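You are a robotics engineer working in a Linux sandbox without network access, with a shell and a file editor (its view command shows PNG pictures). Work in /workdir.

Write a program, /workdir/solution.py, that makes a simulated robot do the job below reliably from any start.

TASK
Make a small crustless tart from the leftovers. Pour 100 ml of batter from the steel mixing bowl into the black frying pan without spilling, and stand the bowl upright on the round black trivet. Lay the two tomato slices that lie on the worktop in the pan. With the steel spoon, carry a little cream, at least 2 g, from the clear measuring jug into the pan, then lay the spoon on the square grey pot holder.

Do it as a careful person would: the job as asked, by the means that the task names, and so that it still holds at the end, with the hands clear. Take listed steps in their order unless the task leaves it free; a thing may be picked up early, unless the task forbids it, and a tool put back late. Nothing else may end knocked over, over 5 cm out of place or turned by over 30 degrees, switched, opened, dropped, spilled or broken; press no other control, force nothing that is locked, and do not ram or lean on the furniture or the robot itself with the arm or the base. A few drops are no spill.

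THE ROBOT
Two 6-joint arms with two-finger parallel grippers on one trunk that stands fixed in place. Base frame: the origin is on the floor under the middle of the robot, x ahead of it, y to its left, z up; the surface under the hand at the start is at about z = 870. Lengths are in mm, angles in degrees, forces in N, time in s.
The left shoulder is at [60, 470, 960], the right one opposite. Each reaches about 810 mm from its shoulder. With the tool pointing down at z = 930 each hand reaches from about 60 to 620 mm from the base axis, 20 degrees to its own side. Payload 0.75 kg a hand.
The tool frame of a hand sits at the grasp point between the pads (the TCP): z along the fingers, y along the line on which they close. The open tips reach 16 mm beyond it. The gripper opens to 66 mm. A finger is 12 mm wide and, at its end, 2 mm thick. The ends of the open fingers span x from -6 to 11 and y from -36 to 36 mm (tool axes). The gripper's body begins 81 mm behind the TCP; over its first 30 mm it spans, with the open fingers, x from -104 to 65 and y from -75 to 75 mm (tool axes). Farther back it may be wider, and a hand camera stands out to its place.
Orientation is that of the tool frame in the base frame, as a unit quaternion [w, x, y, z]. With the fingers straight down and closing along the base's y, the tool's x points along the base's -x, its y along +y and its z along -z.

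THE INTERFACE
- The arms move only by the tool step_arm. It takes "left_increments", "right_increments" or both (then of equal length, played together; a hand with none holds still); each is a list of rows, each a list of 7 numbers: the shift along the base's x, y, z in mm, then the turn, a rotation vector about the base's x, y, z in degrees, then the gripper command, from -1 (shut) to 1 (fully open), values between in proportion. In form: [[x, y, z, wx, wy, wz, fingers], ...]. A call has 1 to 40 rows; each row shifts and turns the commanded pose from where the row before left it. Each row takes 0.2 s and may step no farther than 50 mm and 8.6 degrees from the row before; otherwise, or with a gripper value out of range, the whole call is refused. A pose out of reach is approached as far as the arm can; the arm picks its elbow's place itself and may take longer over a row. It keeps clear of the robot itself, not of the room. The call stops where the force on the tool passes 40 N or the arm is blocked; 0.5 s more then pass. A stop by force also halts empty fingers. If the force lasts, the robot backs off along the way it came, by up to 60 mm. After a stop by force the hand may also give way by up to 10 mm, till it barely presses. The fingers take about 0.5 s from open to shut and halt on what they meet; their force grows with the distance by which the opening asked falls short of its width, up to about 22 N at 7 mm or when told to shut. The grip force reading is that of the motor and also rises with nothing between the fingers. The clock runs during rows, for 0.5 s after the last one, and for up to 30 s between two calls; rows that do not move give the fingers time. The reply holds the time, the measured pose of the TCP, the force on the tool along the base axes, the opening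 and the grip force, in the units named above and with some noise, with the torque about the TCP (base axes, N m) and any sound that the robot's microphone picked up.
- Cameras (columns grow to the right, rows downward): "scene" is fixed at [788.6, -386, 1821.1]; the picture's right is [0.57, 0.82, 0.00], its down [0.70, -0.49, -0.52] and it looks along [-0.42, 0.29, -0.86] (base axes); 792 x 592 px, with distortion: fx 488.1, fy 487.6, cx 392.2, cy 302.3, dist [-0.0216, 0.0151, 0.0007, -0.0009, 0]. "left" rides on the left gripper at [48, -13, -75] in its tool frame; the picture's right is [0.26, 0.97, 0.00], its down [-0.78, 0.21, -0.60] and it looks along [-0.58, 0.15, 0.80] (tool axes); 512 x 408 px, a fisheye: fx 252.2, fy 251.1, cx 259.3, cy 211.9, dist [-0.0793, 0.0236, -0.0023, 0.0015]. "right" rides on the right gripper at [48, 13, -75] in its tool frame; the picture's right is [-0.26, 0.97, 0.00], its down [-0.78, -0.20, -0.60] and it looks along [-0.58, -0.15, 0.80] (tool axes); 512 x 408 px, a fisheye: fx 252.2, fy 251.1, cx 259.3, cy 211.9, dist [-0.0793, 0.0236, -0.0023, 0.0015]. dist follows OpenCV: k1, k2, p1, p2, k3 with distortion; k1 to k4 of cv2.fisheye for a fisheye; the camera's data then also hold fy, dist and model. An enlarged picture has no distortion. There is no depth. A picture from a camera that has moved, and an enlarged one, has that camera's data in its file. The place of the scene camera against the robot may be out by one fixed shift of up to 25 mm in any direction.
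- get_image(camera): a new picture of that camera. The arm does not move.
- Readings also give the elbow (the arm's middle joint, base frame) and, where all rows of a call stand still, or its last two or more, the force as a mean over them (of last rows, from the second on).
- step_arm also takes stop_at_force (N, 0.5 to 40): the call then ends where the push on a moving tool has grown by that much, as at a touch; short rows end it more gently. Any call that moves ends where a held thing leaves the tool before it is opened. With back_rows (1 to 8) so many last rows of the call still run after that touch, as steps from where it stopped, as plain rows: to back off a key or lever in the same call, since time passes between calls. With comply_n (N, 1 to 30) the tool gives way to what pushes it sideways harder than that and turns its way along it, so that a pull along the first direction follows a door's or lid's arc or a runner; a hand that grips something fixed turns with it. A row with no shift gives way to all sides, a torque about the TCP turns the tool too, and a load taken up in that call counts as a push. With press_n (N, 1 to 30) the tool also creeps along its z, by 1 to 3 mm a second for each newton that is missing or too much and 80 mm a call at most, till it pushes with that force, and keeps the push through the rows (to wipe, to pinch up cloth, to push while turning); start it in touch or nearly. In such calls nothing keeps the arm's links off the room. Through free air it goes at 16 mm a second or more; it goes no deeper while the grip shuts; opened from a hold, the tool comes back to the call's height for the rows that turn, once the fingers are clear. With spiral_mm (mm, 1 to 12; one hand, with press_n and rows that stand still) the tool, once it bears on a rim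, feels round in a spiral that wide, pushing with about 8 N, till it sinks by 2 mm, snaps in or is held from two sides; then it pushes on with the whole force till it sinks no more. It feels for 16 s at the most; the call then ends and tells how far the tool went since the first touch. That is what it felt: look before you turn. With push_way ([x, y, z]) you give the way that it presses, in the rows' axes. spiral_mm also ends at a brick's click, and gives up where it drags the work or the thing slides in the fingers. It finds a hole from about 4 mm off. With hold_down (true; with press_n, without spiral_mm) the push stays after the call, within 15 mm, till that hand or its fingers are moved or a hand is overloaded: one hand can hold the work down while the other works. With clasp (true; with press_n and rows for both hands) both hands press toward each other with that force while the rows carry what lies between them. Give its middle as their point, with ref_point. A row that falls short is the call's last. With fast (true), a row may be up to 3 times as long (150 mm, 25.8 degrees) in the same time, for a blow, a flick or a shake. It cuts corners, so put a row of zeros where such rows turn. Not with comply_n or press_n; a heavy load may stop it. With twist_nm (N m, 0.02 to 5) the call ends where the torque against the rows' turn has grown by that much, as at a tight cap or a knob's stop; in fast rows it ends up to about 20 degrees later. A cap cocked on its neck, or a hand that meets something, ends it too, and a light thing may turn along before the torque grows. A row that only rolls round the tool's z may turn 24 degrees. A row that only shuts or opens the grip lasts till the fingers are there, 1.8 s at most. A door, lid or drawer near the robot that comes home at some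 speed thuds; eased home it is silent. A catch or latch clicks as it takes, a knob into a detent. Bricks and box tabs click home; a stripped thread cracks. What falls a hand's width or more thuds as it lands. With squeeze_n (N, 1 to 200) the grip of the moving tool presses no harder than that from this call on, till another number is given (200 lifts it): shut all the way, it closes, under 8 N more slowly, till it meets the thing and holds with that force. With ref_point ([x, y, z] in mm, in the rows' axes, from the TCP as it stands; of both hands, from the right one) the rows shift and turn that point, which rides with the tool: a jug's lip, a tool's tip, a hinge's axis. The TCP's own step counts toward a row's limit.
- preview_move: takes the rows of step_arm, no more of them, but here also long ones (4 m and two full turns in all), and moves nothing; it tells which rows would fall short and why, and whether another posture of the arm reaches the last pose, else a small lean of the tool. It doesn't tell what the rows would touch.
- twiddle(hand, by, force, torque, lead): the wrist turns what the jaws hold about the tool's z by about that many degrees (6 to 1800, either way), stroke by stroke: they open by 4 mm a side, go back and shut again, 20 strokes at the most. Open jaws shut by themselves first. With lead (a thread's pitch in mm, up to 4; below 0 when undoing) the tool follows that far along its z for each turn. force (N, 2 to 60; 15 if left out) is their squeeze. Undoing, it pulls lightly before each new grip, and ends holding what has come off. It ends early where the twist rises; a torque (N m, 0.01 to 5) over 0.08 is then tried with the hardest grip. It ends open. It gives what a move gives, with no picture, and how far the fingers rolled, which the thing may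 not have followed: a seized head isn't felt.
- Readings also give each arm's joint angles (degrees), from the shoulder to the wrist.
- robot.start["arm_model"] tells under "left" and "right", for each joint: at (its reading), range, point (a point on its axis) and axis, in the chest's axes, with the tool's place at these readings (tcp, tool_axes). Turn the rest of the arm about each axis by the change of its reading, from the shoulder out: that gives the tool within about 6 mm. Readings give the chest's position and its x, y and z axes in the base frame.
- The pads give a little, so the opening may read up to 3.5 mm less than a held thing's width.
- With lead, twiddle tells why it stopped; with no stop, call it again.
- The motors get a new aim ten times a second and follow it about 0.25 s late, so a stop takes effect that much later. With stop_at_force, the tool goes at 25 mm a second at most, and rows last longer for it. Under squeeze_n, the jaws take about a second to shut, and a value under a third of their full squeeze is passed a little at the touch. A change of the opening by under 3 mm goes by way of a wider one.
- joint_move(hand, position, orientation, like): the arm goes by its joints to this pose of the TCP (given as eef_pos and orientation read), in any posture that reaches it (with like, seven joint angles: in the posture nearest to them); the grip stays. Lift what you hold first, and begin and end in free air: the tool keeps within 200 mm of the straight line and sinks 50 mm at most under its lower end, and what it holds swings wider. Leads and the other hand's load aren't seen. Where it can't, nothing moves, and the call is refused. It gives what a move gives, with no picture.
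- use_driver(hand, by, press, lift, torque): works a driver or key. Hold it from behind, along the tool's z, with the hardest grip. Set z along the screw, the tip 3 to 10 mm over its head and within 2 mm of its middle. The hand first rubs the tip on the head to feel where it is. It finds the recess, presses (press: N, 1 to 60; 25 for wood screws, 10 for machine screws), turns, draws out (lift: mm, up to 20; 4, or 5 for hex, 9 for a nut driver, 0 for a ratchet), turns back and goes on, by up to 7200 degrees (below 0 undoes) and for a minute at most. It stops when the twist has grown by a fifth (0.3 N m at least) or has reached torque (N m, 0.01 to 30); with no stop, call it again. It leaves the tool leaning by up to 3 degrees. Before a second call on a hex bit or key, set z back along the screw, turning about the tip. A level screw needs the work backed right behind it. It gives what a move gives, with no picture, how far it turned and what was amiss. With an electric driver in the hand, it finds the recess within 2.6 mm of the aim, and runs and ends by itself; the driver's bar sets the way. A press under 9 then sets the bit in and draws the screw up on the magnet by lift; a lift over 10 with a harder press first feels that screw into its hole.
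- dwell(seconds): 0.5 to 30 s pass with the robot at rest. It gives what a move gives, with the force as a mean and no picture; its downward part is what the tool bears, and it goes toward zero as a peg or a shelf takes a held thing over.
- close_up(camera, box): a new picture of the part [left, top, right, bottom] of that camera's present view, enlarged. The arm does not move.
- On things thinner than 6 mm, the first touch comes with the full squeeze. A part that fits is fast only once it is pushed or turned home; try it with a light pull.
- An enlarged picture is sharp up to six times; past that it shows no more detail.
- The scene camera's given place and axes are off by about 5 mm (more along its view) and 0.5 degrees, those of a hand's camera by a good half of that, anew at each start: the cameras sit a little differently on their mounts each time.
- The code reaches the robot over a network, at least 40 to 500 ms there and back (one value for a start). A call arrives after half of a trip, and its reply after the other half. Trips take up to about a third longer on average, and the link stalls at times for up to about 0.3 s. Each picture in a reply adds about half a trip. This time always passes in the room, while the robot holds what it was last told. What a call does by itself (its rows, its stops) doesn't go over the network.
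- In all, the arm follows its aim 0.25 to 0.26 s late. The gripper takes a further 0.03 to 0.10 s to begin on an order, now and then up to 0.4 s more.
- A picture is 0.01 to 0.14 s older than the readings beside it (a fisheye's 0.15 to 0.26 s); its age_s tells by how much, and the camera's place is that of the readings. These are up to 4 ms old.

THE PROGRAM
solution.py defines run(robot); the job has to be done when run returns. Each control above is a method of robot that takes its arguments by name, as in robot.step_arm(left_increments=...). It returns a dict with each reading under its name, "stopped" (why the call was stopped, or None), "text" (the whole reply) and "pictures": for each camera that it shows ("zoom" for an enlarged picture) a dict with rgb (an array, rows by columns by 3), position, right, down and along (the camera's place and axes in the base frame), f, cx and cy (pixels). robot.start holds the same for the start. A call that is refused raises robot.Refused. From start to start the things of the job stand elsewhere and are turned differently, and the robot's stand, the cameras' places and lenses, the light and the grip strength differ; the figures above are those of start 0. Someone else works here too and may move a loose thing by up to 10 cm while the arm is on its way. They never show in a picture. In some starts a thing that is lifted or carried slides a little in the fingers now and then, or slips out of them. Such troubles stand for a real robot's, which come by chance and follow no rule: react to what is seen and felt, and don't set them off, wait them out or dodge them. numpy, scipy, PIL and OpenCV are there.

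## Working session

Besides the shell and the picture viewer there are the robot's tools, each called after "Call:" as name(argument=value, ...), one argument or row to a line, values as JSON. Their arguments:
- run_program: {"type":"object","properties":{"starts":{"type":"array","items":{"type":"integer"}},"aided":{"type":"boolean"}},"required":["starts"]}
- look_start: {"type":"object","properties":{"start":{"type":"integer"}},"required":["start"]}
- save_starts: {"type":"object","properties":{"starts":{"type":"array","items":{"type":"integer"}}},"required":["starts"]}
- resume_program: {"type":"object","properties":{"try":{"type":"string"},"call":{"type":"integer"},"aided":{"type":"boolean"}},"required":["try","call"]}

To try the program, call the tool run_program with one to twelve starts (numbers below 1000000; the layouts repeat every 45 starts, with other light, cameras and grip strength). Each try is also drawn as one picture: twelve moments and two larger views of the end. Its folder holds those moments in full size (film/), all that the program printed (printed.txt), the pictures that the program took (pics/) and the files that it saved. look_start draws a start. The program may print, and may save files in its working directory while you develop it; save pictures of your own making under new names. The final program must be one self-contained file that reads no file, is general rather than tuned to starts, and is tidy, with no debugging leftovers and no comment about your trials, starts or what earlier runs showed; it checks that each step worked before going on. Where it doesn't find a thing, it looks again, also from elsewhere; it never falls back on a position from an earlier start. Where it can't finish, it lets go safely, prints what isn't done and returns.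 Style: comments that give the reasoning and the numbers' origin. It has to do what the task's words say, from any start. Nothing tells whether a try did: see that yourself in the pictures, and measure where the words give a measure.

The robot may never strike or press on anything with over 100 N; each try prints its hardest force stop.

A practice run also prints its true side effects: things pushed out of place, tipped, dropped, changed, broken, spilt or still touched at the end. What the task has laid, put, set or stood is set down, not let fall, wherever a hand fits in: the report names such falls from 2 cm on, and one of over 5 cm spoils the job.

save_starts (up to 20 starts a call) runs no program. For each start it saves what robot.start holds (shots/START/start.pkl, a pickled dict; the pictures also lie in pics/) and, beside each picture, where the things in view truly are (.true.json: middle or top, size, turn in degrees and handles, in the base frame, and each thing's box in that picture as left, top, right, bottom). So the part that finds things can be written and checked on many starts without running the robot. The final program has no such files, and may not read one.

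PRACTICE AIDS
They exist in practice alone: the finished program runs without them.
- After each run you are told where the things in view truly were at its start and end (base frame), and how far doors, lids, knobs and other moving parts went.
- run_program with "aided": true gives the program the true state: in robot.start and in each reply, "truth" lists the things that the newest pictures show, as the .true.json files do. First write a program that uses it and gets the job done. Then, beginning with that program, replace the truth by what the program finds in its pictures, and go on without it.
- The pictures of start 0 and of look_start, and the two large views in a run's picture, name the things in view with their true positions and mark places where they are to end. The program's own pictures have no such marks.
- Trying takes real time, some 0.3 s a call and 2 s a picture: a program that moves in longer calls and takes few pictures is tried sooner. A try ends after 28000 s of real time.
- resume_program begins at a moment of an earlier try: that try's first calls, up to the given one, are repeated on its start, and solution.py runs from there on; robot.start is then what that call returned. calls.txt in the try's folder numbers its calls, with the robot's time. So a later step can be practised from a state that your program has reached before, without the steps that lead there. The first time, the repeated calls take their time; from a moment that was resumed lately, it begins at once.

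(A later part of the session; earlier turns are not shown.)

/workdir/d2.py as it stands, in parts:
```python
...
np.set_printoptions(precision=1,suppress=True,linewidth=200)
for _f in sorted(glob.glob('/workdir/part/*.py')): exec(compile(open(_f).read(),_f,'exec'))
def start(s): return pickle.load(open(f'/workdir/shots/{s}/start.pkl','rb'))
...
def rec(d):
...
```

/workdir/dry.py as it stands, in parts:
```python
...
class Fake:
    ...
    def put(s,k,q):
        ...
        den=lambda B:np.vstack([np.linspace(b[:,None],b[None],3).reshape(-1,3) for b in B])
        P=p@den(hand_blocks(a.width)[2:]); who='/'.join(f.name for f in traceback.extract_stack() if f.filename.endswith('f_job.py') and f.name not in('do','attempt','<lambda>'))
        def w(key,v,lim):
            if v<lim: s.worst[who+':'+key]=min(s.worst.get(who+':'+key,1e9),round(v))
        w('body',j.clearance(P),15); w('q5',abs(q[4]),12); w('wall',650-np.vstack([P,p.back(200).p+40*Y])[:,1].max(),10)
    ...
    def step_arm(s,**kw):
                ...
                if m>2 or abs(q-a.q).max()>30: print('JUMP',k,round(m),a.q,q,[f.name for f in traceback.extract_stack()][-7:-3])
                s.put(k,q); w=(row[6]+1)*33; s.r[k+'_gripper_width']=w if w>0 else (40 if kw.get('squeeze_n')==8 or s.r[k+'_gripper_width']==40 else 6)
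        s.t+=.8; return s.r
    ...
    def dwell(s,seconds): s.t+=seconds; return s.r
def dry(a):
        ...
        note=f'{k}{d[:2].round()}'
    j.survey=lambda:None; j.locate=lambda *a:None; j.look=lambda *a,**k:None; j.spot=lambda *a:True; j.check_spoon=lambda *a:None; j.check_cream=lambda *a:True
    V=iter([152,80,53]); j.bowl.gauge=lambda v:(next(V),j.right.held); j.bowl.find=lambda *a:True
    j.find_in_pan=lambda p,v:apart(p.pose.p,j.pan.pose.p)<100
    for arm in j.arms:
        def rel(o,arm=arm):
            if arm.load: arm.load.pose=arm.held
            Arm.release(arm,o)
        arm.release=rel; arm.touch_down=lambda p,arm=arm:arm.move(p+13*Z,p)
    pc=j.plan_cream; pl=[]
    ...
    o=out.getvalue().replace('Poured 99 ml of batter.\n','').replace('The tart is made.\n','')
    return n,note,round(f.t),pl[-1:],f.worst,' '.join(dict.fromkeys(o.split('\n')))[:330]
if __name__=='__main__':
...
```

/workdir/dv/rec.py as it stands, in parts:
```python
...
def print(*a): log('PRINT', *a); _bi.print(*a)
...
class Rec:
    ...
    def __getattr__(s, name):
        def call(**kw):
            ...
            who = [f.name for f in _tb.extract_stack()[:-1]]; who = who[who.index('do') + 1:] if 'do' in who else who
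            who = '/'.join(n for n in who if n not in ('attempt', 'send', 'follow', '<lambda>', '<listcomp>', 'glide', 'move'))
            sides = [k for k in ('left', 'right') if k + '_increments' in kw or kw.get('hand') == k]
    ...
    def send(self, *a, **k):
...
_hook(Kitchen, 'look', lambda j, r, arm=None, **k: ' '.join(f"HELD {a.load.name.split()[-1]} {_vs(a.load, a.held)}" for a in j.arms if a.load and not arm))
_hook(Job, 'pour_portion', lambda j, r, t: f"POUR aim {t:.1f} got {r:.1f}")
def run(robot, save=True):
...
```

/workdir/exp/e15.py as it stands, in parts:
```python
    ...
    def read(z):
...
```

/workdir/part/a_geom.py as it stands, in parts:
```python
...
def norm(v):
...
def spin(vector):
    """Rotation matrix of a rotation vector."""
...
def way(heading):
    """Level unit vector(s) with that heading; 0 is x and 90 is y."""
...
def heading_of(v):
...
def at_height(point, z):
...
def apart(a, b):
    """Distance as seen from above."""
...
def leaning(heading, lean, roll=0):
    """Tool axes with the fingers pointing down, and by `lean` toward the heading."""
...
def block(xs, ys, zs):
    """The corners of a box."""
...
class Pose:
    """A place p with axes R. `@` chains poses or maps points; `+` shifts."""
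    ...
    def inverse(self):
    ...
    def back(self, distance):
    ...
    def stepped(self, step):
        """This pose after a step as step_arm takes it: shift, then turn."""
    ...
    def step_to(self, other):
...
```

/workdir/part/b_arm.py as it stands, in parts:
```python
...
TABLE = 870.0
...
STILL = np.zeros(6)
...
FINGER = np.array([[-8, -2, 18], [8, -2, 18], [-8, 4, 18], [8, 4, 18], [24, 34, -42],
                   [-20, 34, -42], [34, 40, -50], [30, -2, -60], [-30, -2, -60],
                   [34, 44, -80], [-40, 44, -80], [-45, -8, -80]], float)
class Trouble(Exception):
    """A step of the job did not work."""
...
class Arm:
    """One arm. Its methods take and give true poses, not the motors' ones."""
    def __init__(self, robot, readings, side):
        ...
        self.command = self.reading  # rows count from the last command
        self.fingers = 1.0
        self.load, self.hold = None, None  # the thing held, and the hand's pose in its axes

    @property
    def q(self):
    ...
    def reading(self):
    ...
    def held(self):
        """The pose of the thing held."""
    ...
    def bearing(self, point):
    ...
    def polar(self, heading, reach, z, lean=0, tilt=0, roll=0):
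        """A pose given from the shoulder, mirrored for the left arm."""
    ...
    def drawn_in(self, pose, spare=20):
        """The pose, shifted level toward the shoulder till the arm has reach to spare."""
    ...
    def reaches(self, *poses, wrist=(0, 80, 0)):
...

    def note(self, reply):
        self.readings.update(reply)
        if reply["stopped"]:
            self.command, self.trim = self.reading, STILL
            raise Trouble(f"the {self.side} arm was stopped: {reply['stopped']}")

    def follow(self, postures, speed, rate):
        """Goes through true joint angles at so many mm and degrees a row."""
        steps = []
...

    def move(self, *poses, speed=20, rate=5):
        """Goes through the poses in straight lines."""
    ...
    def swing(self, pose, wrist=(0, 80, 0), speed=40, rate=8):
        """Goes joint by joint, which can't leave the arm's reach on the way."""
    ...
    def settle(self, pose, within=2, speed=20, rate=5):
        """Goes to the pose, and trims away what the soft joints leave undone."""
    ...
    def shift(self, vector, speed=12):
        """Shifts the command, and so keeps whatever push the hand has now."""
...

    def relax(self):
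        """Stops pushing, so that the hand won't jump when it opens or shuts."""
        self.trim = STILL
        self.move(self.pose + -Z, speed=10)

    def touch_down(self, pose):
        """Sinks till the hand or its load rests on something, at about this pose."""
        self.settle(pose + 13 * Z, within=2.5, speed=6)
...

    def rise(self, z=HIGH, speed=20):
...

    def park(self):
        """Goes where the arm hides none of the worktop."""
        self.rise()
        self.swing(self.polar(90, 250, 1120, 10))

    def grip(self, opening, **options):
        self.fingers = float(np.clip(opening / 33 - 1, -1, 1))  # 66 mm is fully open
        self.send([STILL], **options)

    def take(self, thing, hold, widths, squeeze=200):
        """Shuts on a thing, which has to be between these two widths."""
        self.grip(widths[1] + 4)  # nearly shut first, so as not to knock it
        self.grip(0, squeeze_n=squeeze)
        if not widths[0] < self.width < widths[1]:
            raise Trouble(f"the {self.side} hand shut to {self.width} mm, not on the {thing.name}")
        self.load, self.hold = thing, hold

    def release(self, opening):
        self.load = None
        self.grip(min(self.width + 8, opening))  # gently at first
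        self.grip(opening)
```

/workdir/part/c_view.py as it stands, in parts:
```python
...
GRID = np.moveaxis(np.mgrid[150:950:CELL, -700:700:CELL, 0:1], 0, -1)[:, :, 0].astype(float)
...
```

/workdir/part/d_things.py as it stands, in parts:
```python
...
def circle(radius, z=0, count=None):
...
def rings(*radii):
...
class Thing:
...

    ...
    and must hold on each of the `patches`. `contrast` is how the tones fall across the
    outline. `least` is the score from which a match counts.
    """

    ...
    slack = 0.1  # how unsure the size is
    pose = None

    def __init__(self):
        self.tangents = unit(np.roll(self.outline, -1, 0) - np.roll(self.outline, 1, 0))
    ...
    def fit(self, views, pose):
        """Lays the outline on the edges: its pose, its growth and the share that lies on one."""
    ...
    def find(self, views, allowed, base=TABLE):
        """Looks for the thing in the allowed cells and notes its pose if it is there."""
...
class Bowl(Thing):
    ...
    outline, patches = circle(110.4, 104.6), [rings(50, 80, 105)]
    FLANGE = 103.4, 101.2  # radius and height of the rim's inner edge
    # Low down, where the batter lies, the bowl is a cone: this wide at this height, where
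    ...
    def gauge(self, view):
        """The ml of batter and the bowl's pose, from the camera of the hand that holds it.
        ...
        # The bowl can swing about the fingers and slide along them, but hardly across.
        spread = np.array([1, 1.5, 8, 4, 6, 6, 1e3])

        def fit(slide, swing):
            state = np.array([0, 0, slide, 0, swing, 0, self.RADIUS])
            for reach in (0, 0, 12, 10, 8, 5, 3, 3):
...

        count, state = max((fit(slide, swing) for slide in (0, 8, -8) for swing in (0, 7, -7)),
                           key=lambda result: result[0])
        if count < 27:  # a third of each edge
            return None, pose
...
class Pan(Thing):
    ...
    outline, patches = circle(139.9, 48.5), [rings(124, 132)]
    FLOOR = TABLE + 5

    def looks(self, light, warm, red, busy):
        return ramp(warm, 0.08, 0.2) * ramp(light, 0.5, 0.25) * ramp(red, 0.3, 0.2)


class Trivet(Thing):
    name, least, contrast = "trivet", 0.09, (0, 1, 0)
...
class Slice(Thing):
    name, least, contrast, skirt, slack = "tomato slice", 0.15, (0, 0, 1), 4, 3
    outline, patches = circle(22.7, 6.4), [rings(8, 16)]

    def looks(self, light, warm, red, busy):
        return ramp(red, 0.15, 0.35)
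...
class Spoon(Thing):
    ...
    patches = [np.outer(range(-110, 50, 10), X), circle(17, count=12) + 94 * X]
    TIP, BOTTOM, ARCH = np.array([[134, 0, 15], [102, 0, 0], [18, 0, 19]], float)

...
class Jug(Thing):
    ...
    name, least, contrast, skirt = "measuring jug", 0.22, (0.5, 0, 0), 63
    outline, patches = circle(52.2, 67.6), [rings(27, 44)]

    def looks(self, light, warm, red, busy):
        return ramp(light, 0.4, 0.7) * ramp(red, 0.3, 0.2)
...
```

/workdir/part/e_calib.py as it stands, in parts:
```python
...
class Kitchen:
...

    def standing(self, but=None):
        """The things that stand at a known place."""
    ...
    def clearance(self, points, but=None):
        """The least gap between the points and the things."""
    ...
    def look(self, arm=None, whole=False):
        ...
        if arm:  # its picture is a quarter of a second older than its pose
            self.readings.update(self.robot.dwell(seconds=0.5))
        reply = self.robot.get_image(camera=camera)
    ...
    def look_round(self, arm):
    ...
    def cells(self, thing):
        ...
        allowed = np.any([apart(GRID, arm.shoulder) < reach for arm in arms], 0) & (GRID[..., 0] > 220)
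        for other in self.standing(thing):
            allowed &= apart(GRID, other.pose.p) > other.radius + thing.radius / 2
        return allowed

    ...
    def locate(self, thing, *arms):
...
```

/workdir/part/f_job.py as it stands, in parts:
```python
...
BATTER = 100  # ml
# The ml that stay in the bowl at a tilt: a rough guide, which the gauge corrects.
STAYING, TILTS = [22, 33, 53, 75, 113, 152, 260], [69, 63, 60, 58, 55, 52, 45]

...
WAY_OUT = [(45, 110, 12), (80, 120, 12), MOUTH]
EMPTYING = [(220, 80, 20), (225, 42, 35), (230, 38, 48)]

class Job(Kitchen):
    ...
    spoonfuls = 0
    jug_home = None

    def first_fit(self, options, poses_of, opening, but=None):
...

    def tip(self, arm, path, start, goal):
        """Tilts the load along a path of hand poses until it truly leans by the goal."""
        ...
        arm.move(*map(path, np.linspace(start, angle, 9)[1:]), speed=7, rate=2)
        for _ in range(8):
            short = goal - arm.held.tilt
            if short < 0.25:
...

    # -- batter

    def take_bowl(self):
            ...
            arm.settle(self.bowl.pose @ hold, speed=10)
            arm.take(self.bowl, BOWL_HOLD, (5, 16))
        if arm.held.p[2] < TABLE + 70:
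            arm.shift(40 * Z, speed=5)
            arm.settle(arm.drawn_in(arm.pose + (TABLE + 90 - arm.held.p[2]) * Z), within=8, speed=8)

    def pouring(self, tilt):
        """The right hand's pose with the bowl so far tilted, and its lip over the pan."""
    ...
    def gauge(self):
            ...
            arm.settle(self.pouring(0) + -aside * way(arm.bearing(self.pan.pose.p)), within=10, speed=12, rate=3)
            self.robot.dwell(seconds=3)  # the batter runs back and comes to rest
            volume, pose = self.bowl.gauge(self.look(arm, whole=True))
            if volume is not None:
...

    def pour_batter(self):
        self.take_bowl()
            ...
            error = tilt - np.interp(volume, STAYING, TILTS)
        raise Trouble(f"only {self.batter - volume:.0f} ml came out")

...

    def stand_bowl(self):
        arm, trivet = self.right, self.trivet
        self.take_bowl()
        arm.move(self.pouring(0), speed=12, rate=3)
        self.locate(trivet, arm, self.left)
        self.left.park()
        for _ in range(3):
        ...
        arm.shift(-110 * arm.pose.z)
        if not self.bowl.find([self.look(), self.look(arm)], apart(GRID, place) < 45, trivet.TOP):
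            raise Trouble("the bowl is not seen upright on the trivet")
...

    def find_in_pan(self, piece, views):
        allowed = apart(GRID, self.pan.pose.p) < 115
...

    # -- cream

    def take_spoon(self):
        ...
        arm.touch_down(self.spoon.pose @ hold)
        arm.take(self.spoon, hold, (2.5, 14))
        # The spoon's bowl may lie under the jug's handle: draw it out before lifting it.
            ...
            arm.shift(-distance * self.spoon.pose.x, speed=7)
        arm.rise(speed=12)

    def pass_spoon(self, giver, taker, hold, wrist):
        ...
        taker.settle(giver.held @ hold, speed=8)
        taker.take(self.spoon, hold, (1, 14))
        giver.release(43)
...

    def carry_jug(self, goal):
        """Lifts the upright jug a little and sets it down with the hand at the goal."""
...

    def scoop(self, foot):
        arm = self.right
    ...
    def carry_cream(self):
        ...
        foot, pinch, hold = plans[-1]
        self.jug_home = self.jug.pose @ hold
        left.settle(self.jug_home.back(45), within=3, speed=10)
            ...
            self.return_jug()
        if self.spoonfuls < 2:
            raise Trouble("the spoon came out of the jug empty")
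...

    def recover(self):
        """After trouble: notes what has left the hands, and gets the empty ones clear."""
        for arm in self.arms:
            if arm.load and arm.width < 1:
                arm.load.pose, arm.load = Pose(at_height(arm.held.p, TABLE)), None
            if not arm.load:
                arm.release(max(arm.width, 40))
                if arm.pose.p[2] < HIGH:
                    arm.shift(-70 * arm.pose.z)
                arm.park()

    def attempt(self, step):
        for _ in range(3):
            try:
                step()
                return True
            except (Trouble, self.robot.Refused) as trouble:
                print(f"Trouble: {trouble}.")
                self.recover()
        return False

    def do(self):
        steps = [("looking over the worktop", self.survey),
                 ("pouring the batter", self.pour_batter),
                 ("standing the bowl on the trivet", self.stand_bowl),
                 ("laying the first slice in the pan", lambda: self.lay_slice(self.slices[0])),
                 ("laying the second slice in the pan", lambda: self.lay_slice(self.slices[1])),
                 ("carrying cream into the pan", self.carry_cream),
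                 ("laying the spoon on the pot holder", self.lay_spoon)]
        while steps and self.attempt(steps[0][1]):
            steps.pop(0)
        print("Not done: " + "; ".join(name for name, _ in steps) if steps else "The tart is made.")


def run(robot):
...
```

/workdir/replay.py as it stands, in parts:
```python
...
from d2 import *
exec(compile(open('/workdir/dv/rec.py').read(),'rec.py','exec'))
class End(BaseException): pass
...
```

```bash
cd /workdir && cp -r part old/part_043 && cat > /tmp/ed.py <<'E'
import re
def sub(f,a,b,c=1):
    s=open(f).read(); assert s.count(a)>=1,(f,a); assert c==0 or s.count(a)==c,(f,a,s.count(a)); open(f,'w').write(s.replace(a,b))
def between(f,a,z,b):
    s=open(f).read(); i=s.index(a); j=s.index(z,i) if z else len(s); open(f,'w').write(s[:i]+b+s[j:])
A,B,C,D,E,F=['/workdir/part/'+n+'.py' for n in 'a_geom b_arm c_view d_things e_calib f_job'.split()]
E
cp /tmp/ed.py ed.py && python - <<'E'
from ed import *
between(B,'    def note(self, reply):','    def follow(','''    def note(self, reply):
        self.readings.update(reply)
        self.parked = False
        if reply["stopped"]:
            self.command, self.trim = self.reading, STILL
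            raise Trouble(f"the {self.side} arm was {reply['stopped']}")

''')
sub(B,'''        self.fingers = 1.0
''','''        self.fingers, self.parked = 1.0, False
''')
sub(B,'''# the thing held, and the hand's pose in its axes
''','''# the thing held, and the hand's pose in its axes
        self.tipping = None  # while the load is tilted: the hand's pose for each tilt
''')
between(B,'    def relax(self):','    def touch_down(','''    def relax(self):
        """Stops pushing down, so that the hand won't jump or drag as it opens or shuts."""
        light = not (self.load and self.load.heavy)  # then the other trims still apply
        self.trim = light * self.reading.step_to(self.command) * [1, 1, 0, 1, 1, 1]
        self.move(self.pose + 3 * Z, speed=10)  # an empty arm sags by about so much

''')
between(B,'    def park(self):',None,'''    def park(self):
        """Goes where the arm hides none of the worktop."""
        if not self.parked:
            self.rise()
            self.swing(self.polar(90, 250, 1120, 10))
            self.parked = True

    def grip(self, opening, **options):
        self.fingers = float(np.clip(opening / 33 - 1, -1, 1))  # 66 mm is fully open
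        self.send([STILL], **options)

    def take(self, thing, hold):
        self.grip(thing.widths[1] + 4)  # nearly shut first, so as not to knock it
        self.grip(0, squeeze_n=thing.squeeze)
        self.check_grip(thing)
        self.load, self.hold = thing, hold

    def check_grip(self, thing):
        if not thing.widths[0] < self.width < thing.widths[1]:
            raise Trouble(f"an opening of {self.width} mm is no hold on the {thing.name}")

    def release(self, opening):
        self.load = self.tipping = None
        self.grip(min(self.width + 6, opening))  # gently at first
        self.grip(opening)

    def tip(self, path, start, goal):
        """Tilts the load along a path of hand poses until it truly leans by the goal."""
        self.tipping, angle = path, goal - 3
        self.move(*map(path, np.linspace(start, angle, 9)[1:]), speed=7, rate=2)
        for _ in range(8):
            short = goal - self.held.tilt
            if short < 0.25:
                break
            angle += min(short, 2.5)
            self.move(path(angle), rate=1)

    def untip(self):
        if self.tipping:
            self.move(*map(self.tipping, np.linspace(self.held.tilt, 0, 9)[1:]), speed=8, rate=3)
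            self.tipping = None

    def carry(self, place):
        """Lifts the load and stands it at that pose on the worktop."""
        start = Pose(at_height(self.held.p, TABLE), spin(Z * self.held.heading))
        way_there = [start.stepped(f * start.step_to(place)) for f in np.linspace(0, 1, 8)]
        poses = [self.drawn_in(pose @ self.hold + self.load.lift * Z, 5) for pose in way_there]
        self.settle(poses[0], within=6, speed=5)
        self.move(*poses[1:], speed=8, rate=4)
        self.touch_down(place @ self.hold)

    def put_back(self):
        """Sets the load down where it was taken up, and gets clear of it."""
        self.untip()
        self.carry(self.load.pose)
        self.release(self.width + 40)
        self.shift(-100 * self.pose.z, speed=10)
        self.park()
''')

sub(D,'''    outline. `least` is the score from which a match counts.
''','''    outline. `least` is the score from which a match counts. `widths` are the least and the
    most that the fingers' opening reads while they hold it.
''')
sub(D,'''    pose = None

    def __init__(self):''','''    heavy, squeeze = False, 200  # 200 N stands for the gripper's full force
    lift = 120  # carried so high, it clears the pan even if it hangs askew
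    pose = None

    def __init__(self):''')
sub(D,'''    FLANGE = 103.4''','''    heavy, widths = True, (5, 14.5)
    FLANGE = 103.4''')
sub(D,'''        def fit(slide, swing):
            state = np.array([0, 0, slide, 0, swing, 0, self.RADIUS])''','''        def fit(across, slide, swing):
            state = np.array([0, across, slide, 0, swing, 0, self.RADIUS])''')
sub(D,'''        spread = np.array([1, 1.5, 8, 4, 6, 6, 1e3])''','''        spread = np.array([1, 2, 8, 4, 6, 6, 1e3])''')
between(D,'        count, state = max((fit(slide','        if count < 27','''        starts = block((0, 3.5, -3.5), (0, 8, -8), (0, 7, -7))
        count, state = max((fit(*start) for start in starts), key=lambda result: result[0])
''')
sub(D,'''[rings(8, 16)]
''','''[rings(8, 16)]
    squeeze, widths = 7, (30, 54)  # it is soft
''')
sub(D,'''    TIP, BOTTOM, ARCH =''','''    widths = 1, 14
    TIP, BOTTOM, ARCH =''')
sub(D,'''[rings(27, 44)]
''','''[rings(27, 44)]
    heavy, lift, widths = True, 18, (1.5, 8)
''')
sub(E,'''        for other in self.standing(thing):
            allowed &=''','''        for other in self.standing(thing):
            if other.pose.p[2] < TABLE + 3:  # else it may stand on this very thing
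                allowed &=''')

sub(F,"STAYING, TILTS = [22, 33, 53, 75, 113, 152, 260], [69, 63, 60, 58, 55, 52, 45]","STAYING, TILTS = [22, 37, 53, 74, 110, 152, 260], [67, 61.4, 59.5, 57.6, 55.2, 52, 45]")
sub(F,'''    jug_home = None
''','''    laid = ()  # where slices lie in the pan
''')
between(F,'    def tip(self, arm, path','    # -- batter','')
sub(F,'''            arm.take(self.bowl, BOWL_HOLD, (5, 16))
        if arm.held.p[2] < TABLE + 70:
''','''            arm.take(self.bowl, BOWL_HOLD)
            self.bowl.pose = self.bowl.pose @ hold @ BOWL_HOLD.inverse()
''')
sub(F,'''within=8, speed=8)
''','''within=8, speed=8)
        arm.check_grip(self.bowl)  # where it slips, it pries the fingers open
''')
between(F,'            volume, pose = self.bowl.gauge','    def pour_batter','''            arm.check_grip(self.bowl)
            volume, pose = self.bowl.gauge(self.look(arm, whole=True))
            if volume is not None:
                arm.hold = pose.inverse() @ arm.pose
                if arm.hold.p[2] > BOWL_HOLD.p[2] + 10:
                    raise Trouble("the bowl has slid toward the fingertips")
                return volume
        raise Trouble("the batter in the bowl can't be gauged")

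    def pour_portion(self, tilt):
        """Pours at that tilt and rights the bowl; returns the hand's pose while it poured."""
        arm, ready = self.right, tilt - 20  # nothing flows yet
        arm.tipping = self.pouring
        arm.move(*map(self.pouring, np.linspace(0, ready, 6)[1:]), speed=10, rate=3)
        self.locate(self.pan, self.left)
        arm.settle(self.pouring(ready), within=6, speed=10)
        arm.check_grip(self.bowl)
        if apart(arm.held @ [0, -107, 105], self.pan.pose.p) > 85:
            raise Trouble("the bowl's lip can't be brought over the pan")
        arm.tip(self.pouring, ready, tilt)
        self.wait(10)  # till the thick batter stops
        pose = arm.pose
        arm.untip()
        return pose

''')
sub(F,"self.robot.dwell(seconds=3)","self.wait(3)",2)
sub(E,"self.readings.update(self.robot.dwell(seconds=0.5))","self.wait(0.5)")
sub(E,'''    def standing(self''','''    def wait(self, seconds):
        self.readings.update(self.robot.dwell(seconds=seconds))

    def standing(self''')
between(F,'        for _ in range(8):\n            missing','        raise Trouble(f"only','''        for portion in range(8):
            missing = BATTER - (self.batter - volume)
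            if missing < 3:
                print(f"Poured {self.batter - volume:.0f} ml of batter.")
                return
            # A degree is 10 ml, and none can be taken back: hold back on a large portion.
            aim = volume - min(missing, 15 + 0.6 * missing)
            hand = self.pour_portion(np.interp(aim, STAYING, TILTS) + error)
            volume = self.gauge()
            if portion:  # in the first one the bowl seats itself in the fingers
                error = (hand @ self.right.hold.inverse()).tilt - np.interp(volume, STAYING, TILTS)
''')
sub(F,'''        arm, trivet = self.right, self.trivet
        self.take_bowl()
''','''        arm, trivet = self.right, self.trivet
        if not arm.load and self.bowl_on_trivet(self.look_round(arm)):
            return
        self.take_bowl()
''')
sub(F,'''    def stand_bowl(self):''','''    def bowl_on_trivet(self, views):
        near = apart(GRID, (self.trivet.pose or Pose()).p) < 45
        return self.bowl.find([*views, self.look()], near, Trivet.TOP)

    def stand_bowl(self):''')
sub(F,"if not self.bowl.find([self.look(), self.look(arm)], apart(GRID, place) < 45, trivet.TOP):","if not self.bowl_on_trivet([self.look(arm)]):")
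between(F,'    def find_in_pan','    # -- cream','''    def count_slices(self, views):
        """How many slices are seen in the pan; notes where."""
        allowed, piece, self.laid = apart(GRID, self.pan.pose.p) < 120, Slice(), []
        while len(self.laid) < 2 and piece.find(views, allowed, Pan.FLOOR):
            self.laid.append(piece.pose.p)
            allowed, piece = allowed & (apart(GRID, piece.pose.p) > 30), Slice()
        return len(self.laid)

    def slice_place(self, arm, hold):
        """The hand's pose that lays a slice flat in the pan; None if none is in reach."""
        pan, best, roomiest = at_height(self.pan.pose.p, Pan.FLOOR), None, 3
        finger = FINGER + 31 * Y  # as they open after it
        fingers = np.linspace(finger[:4, None], finger[None, 4:]).reshape(-1, 3)
        fingers = np.vstack([fingers, fingers * [1, -1, 1], hold.inverse() @ circle(24)])
        # These headings leave the jug's side free for the cream.
        for heading in (262, 185, 245, 200, 285, 165, 222, 310):
            for spot in (pan + radius * way(heading) for radius in (58, 45, 70)):
                for turn in (0, -25, 25):
                    pose = Pose(spot, spin(Z * (arm.bearing(spot) + turn - heading_of(hold.z)))) @ hold
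                    points = pose @ fingers
                    height = points[:, 2] - Pan.FLOOR
                    room = min([(Pan.wall(height) - apart(points, pan)).min()]
                               + [(apart(points, other) - 24)[height < 10].min() for other in self.laid])
                    if room > roomiest and arm.reaches(pose + 13 * Z):
                        best, roomiest = pose, room
                        if room > 14:
                            return best
        return best

    def take_slice(self, piece):
        def choose():
            # The fingertips, 16 mm beyond the TCP, go down on the worktop on both sides. As they
            # lean, only their rear corners reach that low, so these go beside the slice's middle.
            # It is laid with the same lean, so the least one is taken that reaches the pan.
            holds = [(arm, Pose(2 * Z, leaning(arm.bearing(piece.pose.p) + turn, lean)) @ Pose((-3, 0, -16)))
                     for arm in self.arms for turn in (0, 30, -30, 60, -60) for lean in (12, 17, 22, 30)]
            options = (option for option in holds if self.slice_place(*option))
            return self.first_fit(options, lambda o: [(o[0], piece.pose @ o[1].back(d)) for d in (0, 80)], 66, piece)

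        self.locate(piece)
        arm, hold = self.approach(piece, choose, 66)
        arm.touch_down(piece.pose @ hold)
        arm.take(piece, hold)
        return arm

    def lay_slice(self, number):
        self.locate(self.pan)
        if self.count_slices([self.look()]) > number:
            return
        piece = self.slices[number]
        arm = self.take_slice(piece)
        level = TABLE + self.pan.height + 42  # the slice hangs up to 22 mm under the TCP
        arm.settle(arm.drawn_in(Pose(at_height(arm.pose.p, level), arm.pose.R)), within=6, speed=10)
        for _ in range(3):
            before, goal = self.pan.pose.p, self.slice_place(arm, arm.hold)
            if goal is None:
                raise Trouble("the pan is out of reach")
            arm.settle(arm.drawn_in(Pose(at_height(goal.p, level), goal.R), 8), within=5, speed=15)
            self.locate(self.pan, arm)
            if apart(before, self.pan.pose.p) < 10:
                break
        arm.check_grip(piece)
        # Let fall into the batter, even by a few mm, it splashes: it is set right down.
        arm.touch_down(goal)
        arm.release(arm.width + 14)
        piece.pose = None
        arm.shift(-35 * arm.pose.z, speed=5)
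        arm.shift(75 * Z, speed=15)
        views = [self.look(arm)]
        arm.park()
        if self.count_slices(views + [self.look()]) <= number:
            raise Trouble("the slice is not seen in the pan")

''')
sub(D,'''    FLOOR = TABLE + 5
''','''    FLOOR = TABLE + 5

    @staticmethod
    def wall(height):
        """The radius that is free at a height above its floor."""
        return np.interp(height, [0, 44, 54, 55], [104, 136, 136, 300])
''')
between(F,'        arm.take(self.spoon, hold, (2.5, 14))','        arm.rise(speed=12)','''        arm.take(self.spoon, hold)
        # The spoon's bowl may lie under the jug's handle: draw it out before lifting it.
        for _ in range(4):
            if self.clearance(arm.held @ self.spoon.outline + 60 * Z) < 25:
                arm.shift(-28 * self.spoon.pose.x - Z, speed=7)
''')
sub(F,"taker.take(self.spoon, hold, (1, 14))","taker.take(self.spoon, hold)")
between(F,'    def carry_jug','    def scoop(self','')
between(F,'        self.jug_home = self.jug.pose @ hold','        if self.spoonfuls < 2:','''        left.settle((self.jug.pose @ hold).back(45), within=3, speed=10)
        left.settle(self.jug.pose @ hold, speed=8)
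        left.take(self.jug, hold)
        left.carry(foot @ pinch @ hold.inverse())
        left.check_grip(self.jug)
        left.tip(lambda angle: self.tipped(foot, angle) @ pinch, 0, JUG_TILT)
        self.check_spoon(right)
        for _ in range(4):
            slid = left.pose @ pinch.inverse() @ [52, 0, 0] - foot @ [52, 0, 0]
            self.spoonfuls += self.scoop(foot + slid * [1, 1, 0])
            if self.spoonfuls >= 2:  # of about 3 g each
                break
        right.move(self.scooping(foot, WAITING))
        left.put_back()
''')
between(F,'    def recover(self):','    def do(self):','''    def recover(self):
        """After trouble: notes what has left the hands, and frees them of all but the spoon."""
        for arm in reversed(self.arms):
            if arm.load:
                arm.grip(0)
                if arm.width < arm.load.widths[0]:
                    arm.load.pose = Pose(at_height(arm.held.p, TABLE), spin(Z * arm.held.heading))
                    arm.load = None
            if arm.load and arm.load is not self.spoon:
                arm.put_back()
            elif not arm.load and not arm.parked:
                arm.release(max(arm.width, 40))
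                arm.shift(-70 * arm.pose.z)
                arm.park()

    def succeeds(self, step):
        try:
            step()
        except (Trouble, self.robot.Refused) as trouble:
            print(f"Trouble: {trouble}.")
            return False
        return True

    def attempt(self, step):
        for _ in range(4):
            if self.succeeds(step):
                return True
            if not any(self.succeeds(self.recover) for _ in range(3)):
                break
        return False

''')
sub(F,"self.lay_slice(self.slices[0])","self.lay_slice(0)"); sub(F,"self.lay_slice(self.slices[1])","self.lay_slice(1)")
sub(F,'''            steps.pop(0)
''','''            steps.pop(0)
        if self.spoon in (self.left.load, self.right.load):
            self.attempt(self.lay_spoon)
''')
sub('dry.py',"kw.get('squeeze_n')==8","kw.get('squeeze_n',99)<10")
sub('dry.py',"    j.find_in_pan=lambda p,v:apart(p.pose.p,j.pan.pose.p)<100\n","    j.laid=[]; j.count_slices=lambda v:len(j.laid); sl=[]\n")
sub('dry.py',"            if arm.load: arm.load.pose=arm.held\n","            if arm.load: arm.load.pose=arm.held\n            if arm.load in j.slices: j.laid.append(arm.held.p); d=arm.held.p-j.pan.pose.p; sl.append(f'{arm.side[0]}{180-arm.pose.tilt:.0f}@{heading_of(d)%360:.0f}/{norm(d[:2]):.0f}/{heading_of(arm.pose.z)-arm.bearing(arm.held.p):.0f}')\n")
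sub('dry.py',"round(f.t),pl[-1:]","round(f.t),sl+pl[-1:]")
sub('dv/rec.py','got {r:.1f}','got {(r @ j.right.hold.inverse()).tilt:.1f}')
E
time OMP_NUM_THREADS=1 python dry.py 0 "[0,1,3,14,16,19,23,36,40,43]"; python t16.py | awk '$2!=$3' | cut -c1-90
```

```text
0  345 ['r17@262/45/25', 'r12@166/45/25', 'hd77 mv64 lean30 turn-69'] {'succeeds/carry_cream/take_spoon:body': 12, 'succeeds/carry_cream/take_spoon:load': -10, 'succeeds/carry_cream/pass_spoon:arms': 16, 'succeeds/carry_cream/pass_spoon:spoon': 39, 'succeeds/carry_cream:arms': 44, 'succeeds/lay_spoon/pass_spoon:arms': 30} 
1  344 ['r22@245/45/25', 'r17@166/46/25', 'hd82 mv41 lean30 turn-64'] {'succeeds/carry_cream/take_spoon:body': 12, 'succeeds/carry_cream/take_spoon:load': -10, 'succeeds/carry_cream/pass_spoon:arms': 16, 'succeeds/carry_cream/pass_spoon:spoon': 39, 'succeeds/carry_cream:arms': 41, 'succeeds/lay_spoon/pass_spoon:arms': 30, 'succeeds/lay_spoon:q5': 12} 
3  335 ['r12@222/71/0', 'r30@284/45/-25', 'hd82 mv48 lean36 turn-0'] {'succeeds/lay_slice:body': 11, 'succeeds/carry_cream/pass_spoon:arms': 30, 'succeeds/carry_cream/pass_spoon:spoon': 40, 'succeeds/carry_cream:body': 15, 'succeeds/lay_spoon/pass_spoon:arms': 30} 
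14  338 ['r12@262/45/0', 'r22@166/45/25', 'hd77 mv78 lean30 turn-0'] {'succeeds/carry_cream/pass_spoon:arms': 30, 'succeeds/carry_cream/pass_spoon:spoon': 39, 'succeeds/lay_spoon/pass_spoon:arms': 29} 
16  346 ['r12@262/45/0', 'r12@166/45/25', 'hd77 mv64 lean30 turn-69'] {'succeeds/pour_batter/take_bowl/approach:arms': 36, 'succeeds/carry_cream/take_spoon:body': 12, 'succeeds/carry_cream/take_spoon:load': -10, 'succeeds/carry_cream/pass_spoon:arms': 16, 'succeeds/carry_cream/pass_spoon:spoon': 39, 'succeeds/carry_cream:arms': 44, 'succeeds/lay_spoon/pass_spoon:arms': 30} 
19  348 ['r12@222/71/0', 'r30@284/45/-25', 'hd77 mv64 lean36 turn-69'] {'succeeds/lay_slice:body': 11, 'succeeds/carry_cream/take_spoon:body': 12, 'succeeds/carry_cream/take_spoon:load': -10, 'succeeds/carry_cream/pass_spoon:arms': 16, 'succeeds/carry_cream/pass_spoon:spoon': 39, 'succeeds/carry_cream:arms': 35, 'succeeds/lay_spoon/pass_spoon:arms': 30} 
23  332 ['r12@262/45/0', 'r17@166/45/25', 'hd82 mv45 lean30 turn-0'] {'succeeds/pour_batter/take_bowl/approach:arms': 29, 'succeeds/carry_cream/pass_spoon:arms': 30, 'succeeds/carry_cream/pass_spoon:spoon': 39, 'succeeds/lay_spoon/pass_spoon:arms': 29} 
36  350 ['r12@222/71/0', 'r30@284/45/-25', 'hd87 mv18 lean42 turn-59'] {'succeeds/lay_slice:body': 11, 'succeeds/carry_cream/take_spoon:body': 12, 'succeeds/carry_cream/take_spoon:load': -10, 'succeeds/carry_cream/pass_spoon:arms': 16, 'succeeds/carry_cream/pass_spoon:spoon': 39, 'succeeds/carry_cream:arms': 34, 'succeeds/lay_spoon/pass_spoon:arms': 30, 'succeeds/lay_spoon:q5': 7} 
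40  344 ['r12@222/71/0', 'r30@166/46/25', 'hd77 mv64 lean30 turn-69'] {'succeeds/lay_slice:body': 11, 'succeeds/carry_cream/take_spoon:body': 12, 'succeeds/carry_cream/take_spoon:load': -10, 'succeeds/carry_cream/pass_spoon:arms': 16, 'succeeds/carry_cream/pass_spoon:spoon': 39, 'succeeds/carry_cream:arms': 35, 'succeeds/lay_spoon/pass_spoon:arms': 30} 
43  347 ['r30@310/45/-25', 'r12@186/46/0', 'hd77 mv64 lean30 turn-69'] {'succeeds/lay_slice:body': 11, 'succeeds/carry_cream/take_spoon:body': 12, 'succeeds/carry_cream/take_spoon:load': -10, 'succeeds/carry_cream/pass_spoon:arms': 16, 'succeeds/carry_cream/pass_spoon:spoon': 39, 'succeeds/carry_cream:arms': 42, 'succeeds/lay_spoon/pass_spoon:arms': 30, 'succeeds/lay_spoon:q5': 12} 
101 152.4 152.3 [55, 47, 60] [-0.   3.4 -0.8 -0.   0.2  1.9 64.5] [ 7.9  4.  16. ] 67 0.8
101 73.8 73.7 [60, 51, 60] [-0.  -0.3  0.2 -0.4  0.1 -0.  57.3] [-4.1 -0.  16. ] 55 0.6
101 52.9 52.8 [65, 41, 57] [-0.   0.   0.3 -0.1  0.3  0.3 55.1] [-4. -2. 16.] 53 0.6
104 154.0 153.8 [60, 52, 54] [-0.1  2.4 -0.1 -0.7 -0.4  1.2 64.7] [ 8.  4. 16.] 68 0.7
104 106.5 106.4 [64, 44, 56] [ 0.   0.3 -0.7  0.7  2.6  0.5 60.5] [-2.  -0.1 16. ] 60 0.6
104 36.8 36.7 [71, 45, 55] [ 0.  -0.2  0.4 -0.3 -0.1  0.3 53.2] [-4.  -4.1 16. ] 51 0.6
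107 152.1 152.0 [63, 48, 47] [-0.   3.6 -0.8 -0.1  0.2  0.8 64.5] [ 7.9  3.9 16. ] 68 0.6
107 73.5 73.7 [61, 50, 51] [ 0.1 -0.1  0.  -0.4 -0.3 -0.1 57.3] [-2.1 -2.2 16. ] 57 0.6
107 57.0 56.8 [66, 48, 49] [-0.   0.3 -0.3  0.1  0.   0.  55.5] [-3.9 -2.1 16. ] 54 0.6
107 50.5 50.6 [65, 49, 50] [ 0.  -0.4  0.2  0.  -0.  -0.1 54.8] [-6.  -4.1 16. ] 53 0.6
110 153.4 153.3 [61, 50, 50] [-0.1  3.2 -2.  -0.   0.1 -0.3 64.6] [ 5.7  6.  16. ] 68 0.7
110 39.2 39.3 [69, 44, 58] [-0.  -0.   0.4 -0.6  0.9 -0.8 53.5] [-6.  0. 16.] 51 0.6
113 154.5 154.8 [54, 45, 57] [-0.   3.4 -2.4  0.   0.3  1.3 64.7] [ 5.9  6.  16. ] 67 0.6
113 81.4 81.3 [61, 51, 55] [ 0.  -0.   0.1 -0.5  0.8 -0.2 58.1] [-2.1 -0.1 16. ] 58 0.6
113 53.2 53.3 [68, 44, 59] [-0.  -0.7  0.4 -0.2  0.4  0.4 55.1] [-4.2 -4.2 16. ] 53 0.6
118 None 153.8 [60, 46, 54] [ 0.   4.4 -1.5  0.4  0.8  0.9 64.7] [ 5.9  6.  16. ] 68 0.6
118 None 153.2 [67, 47, 61] [ 0.1  4.3 -1.9  0.4  0.8  1.  64.6] [ 6.  6. 16.] 67 0.7
118 153.6 153.3 [62, 49, 58] [ 0.1  4.3 -2.1  0.5  0.7  0.8 64.6] [ 6.   5.9 16. ] 67 0.6
118 96.8 97.1 [75, 48, 59] [ 0.  -1.2 -0.1 -2.3  2.3 -2.5 59.7] [-4.   3.9 16. ] 61 0.6
118 42.8 42.7 [74, 48, 58] [ 0.  -0.2 -0.1 -0.5  0.3 -1.  53.9] [-5.9 -2.  16. ] 52 0.6
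122 None 151.8 [68, 43, 55] [ 0.4  4.9  5.6  2.7  1.1 -1.9 64.5] [-3.9  3.9 16. ] 62 0.7
122 None 152.0 [68, 43, 55] [ 0.2  4.9  5.8  2.7  1.4 -2.1 64.5] [-6.   3.9 16. ] 62 0.7
125 153.0 153.7 [62, 46, 58] [-0.   2.8 -2.2  0.   0.7 -0.  64.7] [ 3.8  4.  16. ] 69 0.7
125 43.9 43.8 [74, 47, 57] [ 0.  -0.6 -0.3 -0.2  0.  -0.3 54.1] [-3.9 -2.  16. ] 52 0.7
129 None 151.9 [60, 44, 46] [ 0.1  5.  -2.6  2.1  0.6  0.5 64.5] [ 1.6  3.8 16. ] 66 0.7
129 150.4 150.1 [56, 49, 47] [ 0.2  5.2 -3.1  1.9  0.7  0.3 64.4] [ 6.  4. 16.] 67 0.7
129 69.5 69.3 [61, 50, 52] [ 0.  -0.2  0.1 -0.2  0.3 -0.1 56.9] [-4.   0.1 16. ] 56 0.7
129 44.5 44.4 [69, 46, 52] [-0.  -0.2  0.   0.1 -0.3 -0.1 54.1] [-3.8 -2.  16. ] 52 0.7
133 154.9 155.0 [55, 45, 55] [-0.   2.4 -3.5  0.4  1.6  0.4 64.8] [ 3.7  4.  16. ] 68 0.7
133 105.4 105.7 [59, 44, 46] [-0.4 -1.7 -0.5 -2.9  3.4 -4.1 60.5] [-6.1  5.9 16. ] 63 0.7
133 42.3 42.4 [69, 42, 50] [ 0.   0.3 -0.3 -0.1  0.3 -0.1 53.9] [-4.1 -2.2 16. ] 52 0.7
136 153.5 153.1 [63, 49, 62] [-0.1  0.4 -2.2  0.3 -0.  -2.5 64.6] [-2.3  3.9 16. ] 67 0.6
136 96.4 96.3 [65, 48, 62] [ 0.  -0.1 -0.7 -0.8  0.8 -0.6 59.6] [-0.  -0.1 16. ] 60 0.7
139 73.8 73.7 [61, 50, 62] [-0.1 -0.2 -1.3  0.   3.6 -0.  57.3] [-6.  0. 16.] 57 0.6
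139 52.6 52.4 [68, 47, 57] [ 0.   0.3 -0.2 -0.2  0.1 -0.2 55. ] [-3.9 -2.1 16. ] 53 0.7
real	0m23.587s
user	0m38.070s
sys	0m0.234s
```

```bash
cd /workdir && python - <<'E'
from ed import *
between(F,'        # These headings leave the jug','    def take_slice','''        # To either side of the line to the shoulder; that leaves the jug's side free for the cream.
        for aside, radius, turned in block((35, -35, 55, -55, 80), (66, 74, 52), (0.7, 0.3, 1.1)):
            spot = pan - radius * way(arm.bearing(pan) + aside)
            heading = arm.bearing(spot) + turned * aside
            pose = Pose(spot, spin(Z * (heading - heading_of(hold.z)))) @ hold
            points = pose @ fingers
            height = points[:, 2] - Pan.FLOOR
            room = min([(Pan.wall(height) - apart(points, pan)).min()]
                       + [(apart(points, other) - 24)[height < 10].min() for other in self.laid])
            if room > roomiest and arm.reaches(pose + 13 * Z):
                best, roomiest = pose, room
                if room > 11:
                    break
        return best

''')
sub(F,"Pan.FLOOR), None, 3","Pan.FLOOR), None, 8")
sub(F,"EMPTYING = [(220, 80, 20), (225, 42, 35), (230, 38, 48)]","EMPTYING = [(205, 85, 20), (208, 45, 35), (210, 40, 48)]")
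sub('dry.py',"('do','attempt','<lambda>')","('do','attempt','succeeds','<lambda>')")
sub('dry.py',"    j.survey=lambda:None;","    j.survey=lambda:[a.park() for a in j.arms];")
sub('dry.py',"            if v<lim: s.worst","            if v<{'take_spoon:body':10,'take_spoon:load':-12,'pass_spoon:arms':15,'pass_spoon:spoon':35,'carry_cream:arms':30,'lay_slice:body':8}.get((who+':'+key).split('/')[-1],lim): s.worst")
sub('dv/rec.py',"('attempt', 'send'","('attempt', 'succeeds', 'send'")
E
time OMP_NUM_THREADS=1 python dry.py 0
```

```text
0  355 ['r17@261/52/39', 'r12@171/52/-60', 'hd77 mv64 lean30 turn-69'] {} 
1  356 ['r22@188/53/-38', 'r12@257/67/39', 'hd82 mv41 lean30 turn-64'] {'lay_spoon:q5': 12} 
2  356 ['r12@261/52/25', 'r12@171/52/-60', 'hd87 mv18 lean30 turn-59'] {} 
3  117 [] {} Trouble: it is out of reach. Not done: laying the first slice in the pan; laying the second slice in the pan; carrying cream into the pan; laying the spoon on the pot holder 
4  355 ['r12@257/52/25', 'r12@188/67/-38', 'hd87 mv18 lean30 turn-59'] {} 
5  352 ['r12@261/52/25', 'r12@171/52/-60', 'hd92 mv5 lean30 turn-54'] {'lay_spoon:q5': 9} 
6  355 ['r22@257/52/39', 'r12@188/67/-38', 'hd77 mv64 lean30 turn-69'] {} 
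7  355 ['r12@261/52/25', 'r12@171/52/-60', 'hd87 mv18 lean30 turn-59'] {} 
8  357 ['r17@261/52/39', 'r12@171/52/-60', 'hd87 mv18 lean30 turn-59'] {} 
9  356 ['r12@261/52/25', 'r12@171/52/-60', 'hd77 mv64 lean30 turn-69'] {':arms': 35} 
10  355 ['r12@261/52/25', 'r22@171/52/-60', 'hd77 mv64 lean30 turn-69'] {} 
11  354 ['r12@261/52/25', 'r17@171/52/-60', 'hd77 mv64 lean30 turn-69'] {} 
12  352 ['r12@261/52/25', 'r22@171/52/-60', 'hd77 mv64 lean30 turn-69'] {} 
13  354 ['r12@261/52/25', 'r17@171/52/-60', 'hd77 mv64 lean30 turn-69'] {} 
14  346 ['r12@264/52/25', 'r12@194/67/-38', 'hd77 mv78 lean30 turn-0'] {} 
15  355 ['r12@257/52/25', 'r12@188/67/-38', 'hd77 mv64 lean30 turn-69'] {'lay_spoon:q5': 5} 
16  355 ['r12@261/52/25', 'r12@171/52/-60', 'hd77 mv64 lean30 turn-69'] {':arms': 39} 
17  356 ['r12@257/52/25', 'r12@188/67/-38', 'hd77 mv64 lean30 turn-69'] {} 
18  353 ['r12@260/52/25', 'r22@171/52/-60', 'hd77 mv64 lean30 turn-69'] {} 
19  118 [] {} Trouble: it is out of reach. Not done: laying the first slice in the pan; laying the second slice in the pan; carrying cream into the pan; laying the spoon on the pot holder 
20  117 [] {} Trouble: it is out of reach. Not done: laying the first slice in the pan; laying the second slice in the pan; carrying cream into the pan; laying the spoon on the pot holder 
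21  355 ['r22@191/52/-38', 'r12@280/52/61', 'hd87 mv18 lean30 turn-59'] {} 
22  356 ['r12@261/52/25', 'r12@171/52/-60', 'hd77 mv64 lean30 turn-69'] {} 
23  342 ['r12@261/52/25', 'r17@171/52/-60', 'hd82 mv45 lean30 turn-0'] {':arms': 32} 
24  117 [] {} Trouble: it is out of reach. Not done: laying the first slice in the pan; laying the second slice in the pan; carrying cream into the pan; laying the spoon on the pot holder 
25  356 ['r12@261/52/25', 'r12@171/52/-60', 'hd82 mv41 lean30 turn-64'] {'lay_spoon:q5': 10} 
26  355 ['r12@261/52/25', 'r12@171/52/-60', 'hd77 mv64 lean30 turn-69'] {} 
27  355 ['r12@257/52/25', 'r12@188/67/-38', 'hd77 mv64 lean30 turn-69'] {} 
28  354 ['r12@264/52/25', 'r12@194/67/-38', 'hd77 mv64 lean30 turn-69'] {} 
29  354 ['r12@261/52/25', 'r12@171/52/-60', 'hd77 mv64 lean30 turn-69'] {} 
30  356 ['r12@261/52/25', 'r12@171/52/-60', 'hd77 mv64 lean30 turn-69'] {} 
31  355 ['r12@261/52/25', 'r12@171/52/-60', 'hd92 mv5 lean30 turn-54'] {} 
32  357 ['r12@261/52/25', 'r12@171/52/-60', 'hd82 mv41 lean30 turn-64'] {':arms': 37} 
33  352 ['r12@261/52/25', 'r12@171/52/-60', 'hd77 mv64 lean30 turn-69'] {} 
34  354 ['r22@261/52/39', 'r17@171/52/-60', 'hd82 mv41 lean30 turn-64'] {} 
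35  355 ['r12@261/52/25', 'r12@171/52/-60', 'hd77 mv64 lean30 turn-69'] {} 
36  118 [] {} Trouble: it is out of reach. Not done: laying the first slice in the pan; laying the second slice in the pan; carrying cream into the pan; laying the spoon on the pot holder 
37  355 ['r12@261/52/25', 'r12@171/52/-60', 'hd77 mv64 lean30 turn-69'] {} 
38  117 [] {} Trouble: it is out of reach. Not done: laying the first slice in the pan; laying the second slice in the pan; carrying cream into the pan; laying the spoon on the pot holder 
39  116 [] {} Trouble: it is out of reach. Not done: laying the first slice in the pan; laying the second slice in the pan; carrying cream into the pan; laying the spoon on the pot holder 
40  355 ['l12@102/52/-11', 'l12@171/67/38', 'hd77 mv64 lean30 turn-69'] {} 
41  355 ['r12@257/52/25', 'r12@188/67/-38', 'hd77 mv64 lean30 turn-69'] {} 
42  354 ['r17@257/52/39', 'r12@188/67/-38', 'hd77 mv64 lean30 turn-69'] {} 
43  355 ['r12@257/52/25', 'r12@188/67/-38', 'hd77 mv64 lean30 turn-69'] {'lay_spoon:q5': 12} 
44  355 ['r12@257/52/25', 'r12@188/67/-38', 'hd77 mv64 lean30 turn-69'] {} 
real	1m48.545s
user	3m19.898s
sys	0m0.759s
```

```bash
cd /workdir && python - <<'E'
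from d2 import *
arm=Arm(None,start(3),'right'); print(arm.shoulder)
pan=np.array([590,-30,875.]); finger=FINGER+29*Y
fg=np.linspace(finger[:4,None],finger[None,4:6]).reshape(-1,3); fg=np.vstack([fg,finger]); fg=np.vstack([fg,fg*[1,-1,1]])
for lean in (12,17,22):
  hold=Pose(2*Z,leaning(0,lean))@Pose((-3,0,-16))
  for aside in (25,35,50):
    o=[]
    for radius in (45,55,65,72):
      spot=pan-radius*way(arm.bearing(pan)+aside); t=[]
      for turned in (0,.5,1):
        pose=Pose(spot,spin(Z*(arm.bearing(spot)+turned*aside)))@hold; P=pose@fg; h=P[:,2]-875
        t.append(f"{(np.interp(h,[0,44,48,49],[104,137,137,300])-apart(P,pan)).min():.0f}/{606-norm((pose+13*Z).back(200).p-arm.shoulder):.0f}")
      o.append(f'r{radius}: '+' '.join(t))
    print(lean,aside,' | '.join(o))
E
```

```text
[  60.1 -469.8  960.1]
12 25 r45: 31/-17 36/-18 41/-21 | r55: 22/-8 27/-9 33/-12 | r65: 12/1 18/-0 24/-3 | r72: 6/7 11/6 18/3
12 35 r45: 29/-21 34/-23 41/-28 | r55: 19/-13 24/-15 33/-21 | r65: 9/-5 15/-7 24/-13 | r72: 2/0 8/-2 17/-8
12 50 r45: 26/-29 31/-33 41/-44 | r55: 16/-23 21/-27 32/-38 | r65: 6/-17 12/-21 23/-33 | r72: -1/-13 5/-17 17/-29
17 25 r45: 27/2 31/1 36/-4 | r55: 18/11 22/9 28/5 | r65: 8/20 13/18 19/14 | r72: 1/26 6/24 13/20
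17 35 r45: 25/-2 29/-5 36/-13 | r55: 15/6 20/3 28/-6 | r65: 5/14 10/11 19/2 | r72: -2/19 4/16 12/7
17 50 r45: 23/-10 27/-16 36/-33 | r55: 13/-4 17/-10 27/-27 | r65: 3/2 7/-4 18/-21 | r72: -4/6 0/-0 12/-17
22 25 r45: 21/21 24/19 29/13 | r55: 11/30 15/28 21/22 | r65: 1/38 6/36 12/30 | r72: -6/44 -1/42 6/36
22 35 r45: 18/17 23/13 29/2 | r55: 8/25 13/21 21/9 | r65: -1/32 4/28 12/17 | r72: -8/38 -3/34 5/22
22 50 r45: 17/9 20/1 29/-21 | r55: 7/15 11/7 20/-15 | r65: -3/20 1/12 11/-10 | r72: -10/24 -6/16 5/-6
```

```bash
cd /workdir && python - <<'E'
from ed import *
sub(F,"block((35, -35, 55, -55, 80), (66, 74, 52), (0.7, 0.3, 1.1))","block((40, -40, 60, -55, 85), (56, 47, 64), (0.4, 0.1, 0.8))")
sub(F,"Pan.FLOOR), None, 8","Pan.FLOOR), None, 6")
sub(F,"if room > 11:","if room > 10:")
sub(F,"FINGER + 31 * Y","FINGER + 29 * Y")
sub(F,"arm.width + 14","arm.width + 12")
sub(D,"[0, 44, 54, 55], [104, 136, 136, 300]","[0, 44, 48, 49], [104, 137, 137, 300]")
sub('dry.py',"    j.survey=lambda:[a.park() for a in j.arms];","    j.survey=lambda:[a.park() for a in j.arms]+[f.worst.clear()];")
E
time OMP_NUM_THREADS=1 python dry.py 0 "[0,1,3,14,19,20,21,34,36,40]"
```

```text
0  354 ['r17@266/56/32', 'r12@186/56/-4', 'hd77 mv64 lean30 turn-69'] {} 
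1  354 ['r22@262/47/16', 'r17@183/57/-32', 'hd82 mv41 lean30 turn-64'] {'lay_spoon:q5': 12} 
3  147 ['r22@259/47/16'] {} Trouble: it is out of reach. Not done: laying the second slice in the pan; carrying cream into the pan; laying the spoon on the pot holder 
14  346 ['r12@269/56/16', 'r12@189/57/-4', 'hd77 mv78 lean30 turn-0'] {} 
19  148 ['r22@259/47/16'] {} Trouble: it is out of reach. Not done: laying the second slice in the pan; carrying cream into the pan; laying the spoon on the pot holder 
20  146 ['r22@259/47/16'] {} Trouble: it is out of reach. Not done: laying the second slice in the pan; carrying cream into the pan; laying the spoon on the pot holder 
21  354 ['r22@266/47/16', 'r12@186/64/-32', 'hd87 mv18 lean30 turn-59'] {} 
34  354 ['r22@266/47/16', 'r17@171/56/-44', 'hd82 mv41 lean30 turn-64'] {} 
36  148 ['r22@259/47/16'] {} Trouble: it is out of reach. Not done: laying the second slice in the pan; carrying cream into the pan; laying the spoon on the pot holder 
40  353 ['r22@265/47/16', 'l12@177/56/16', 'hd77 mv64 lean30 turn-69'] {} 
real	0m39.996s
user	1m9.975s
sys	0m0.178s
```

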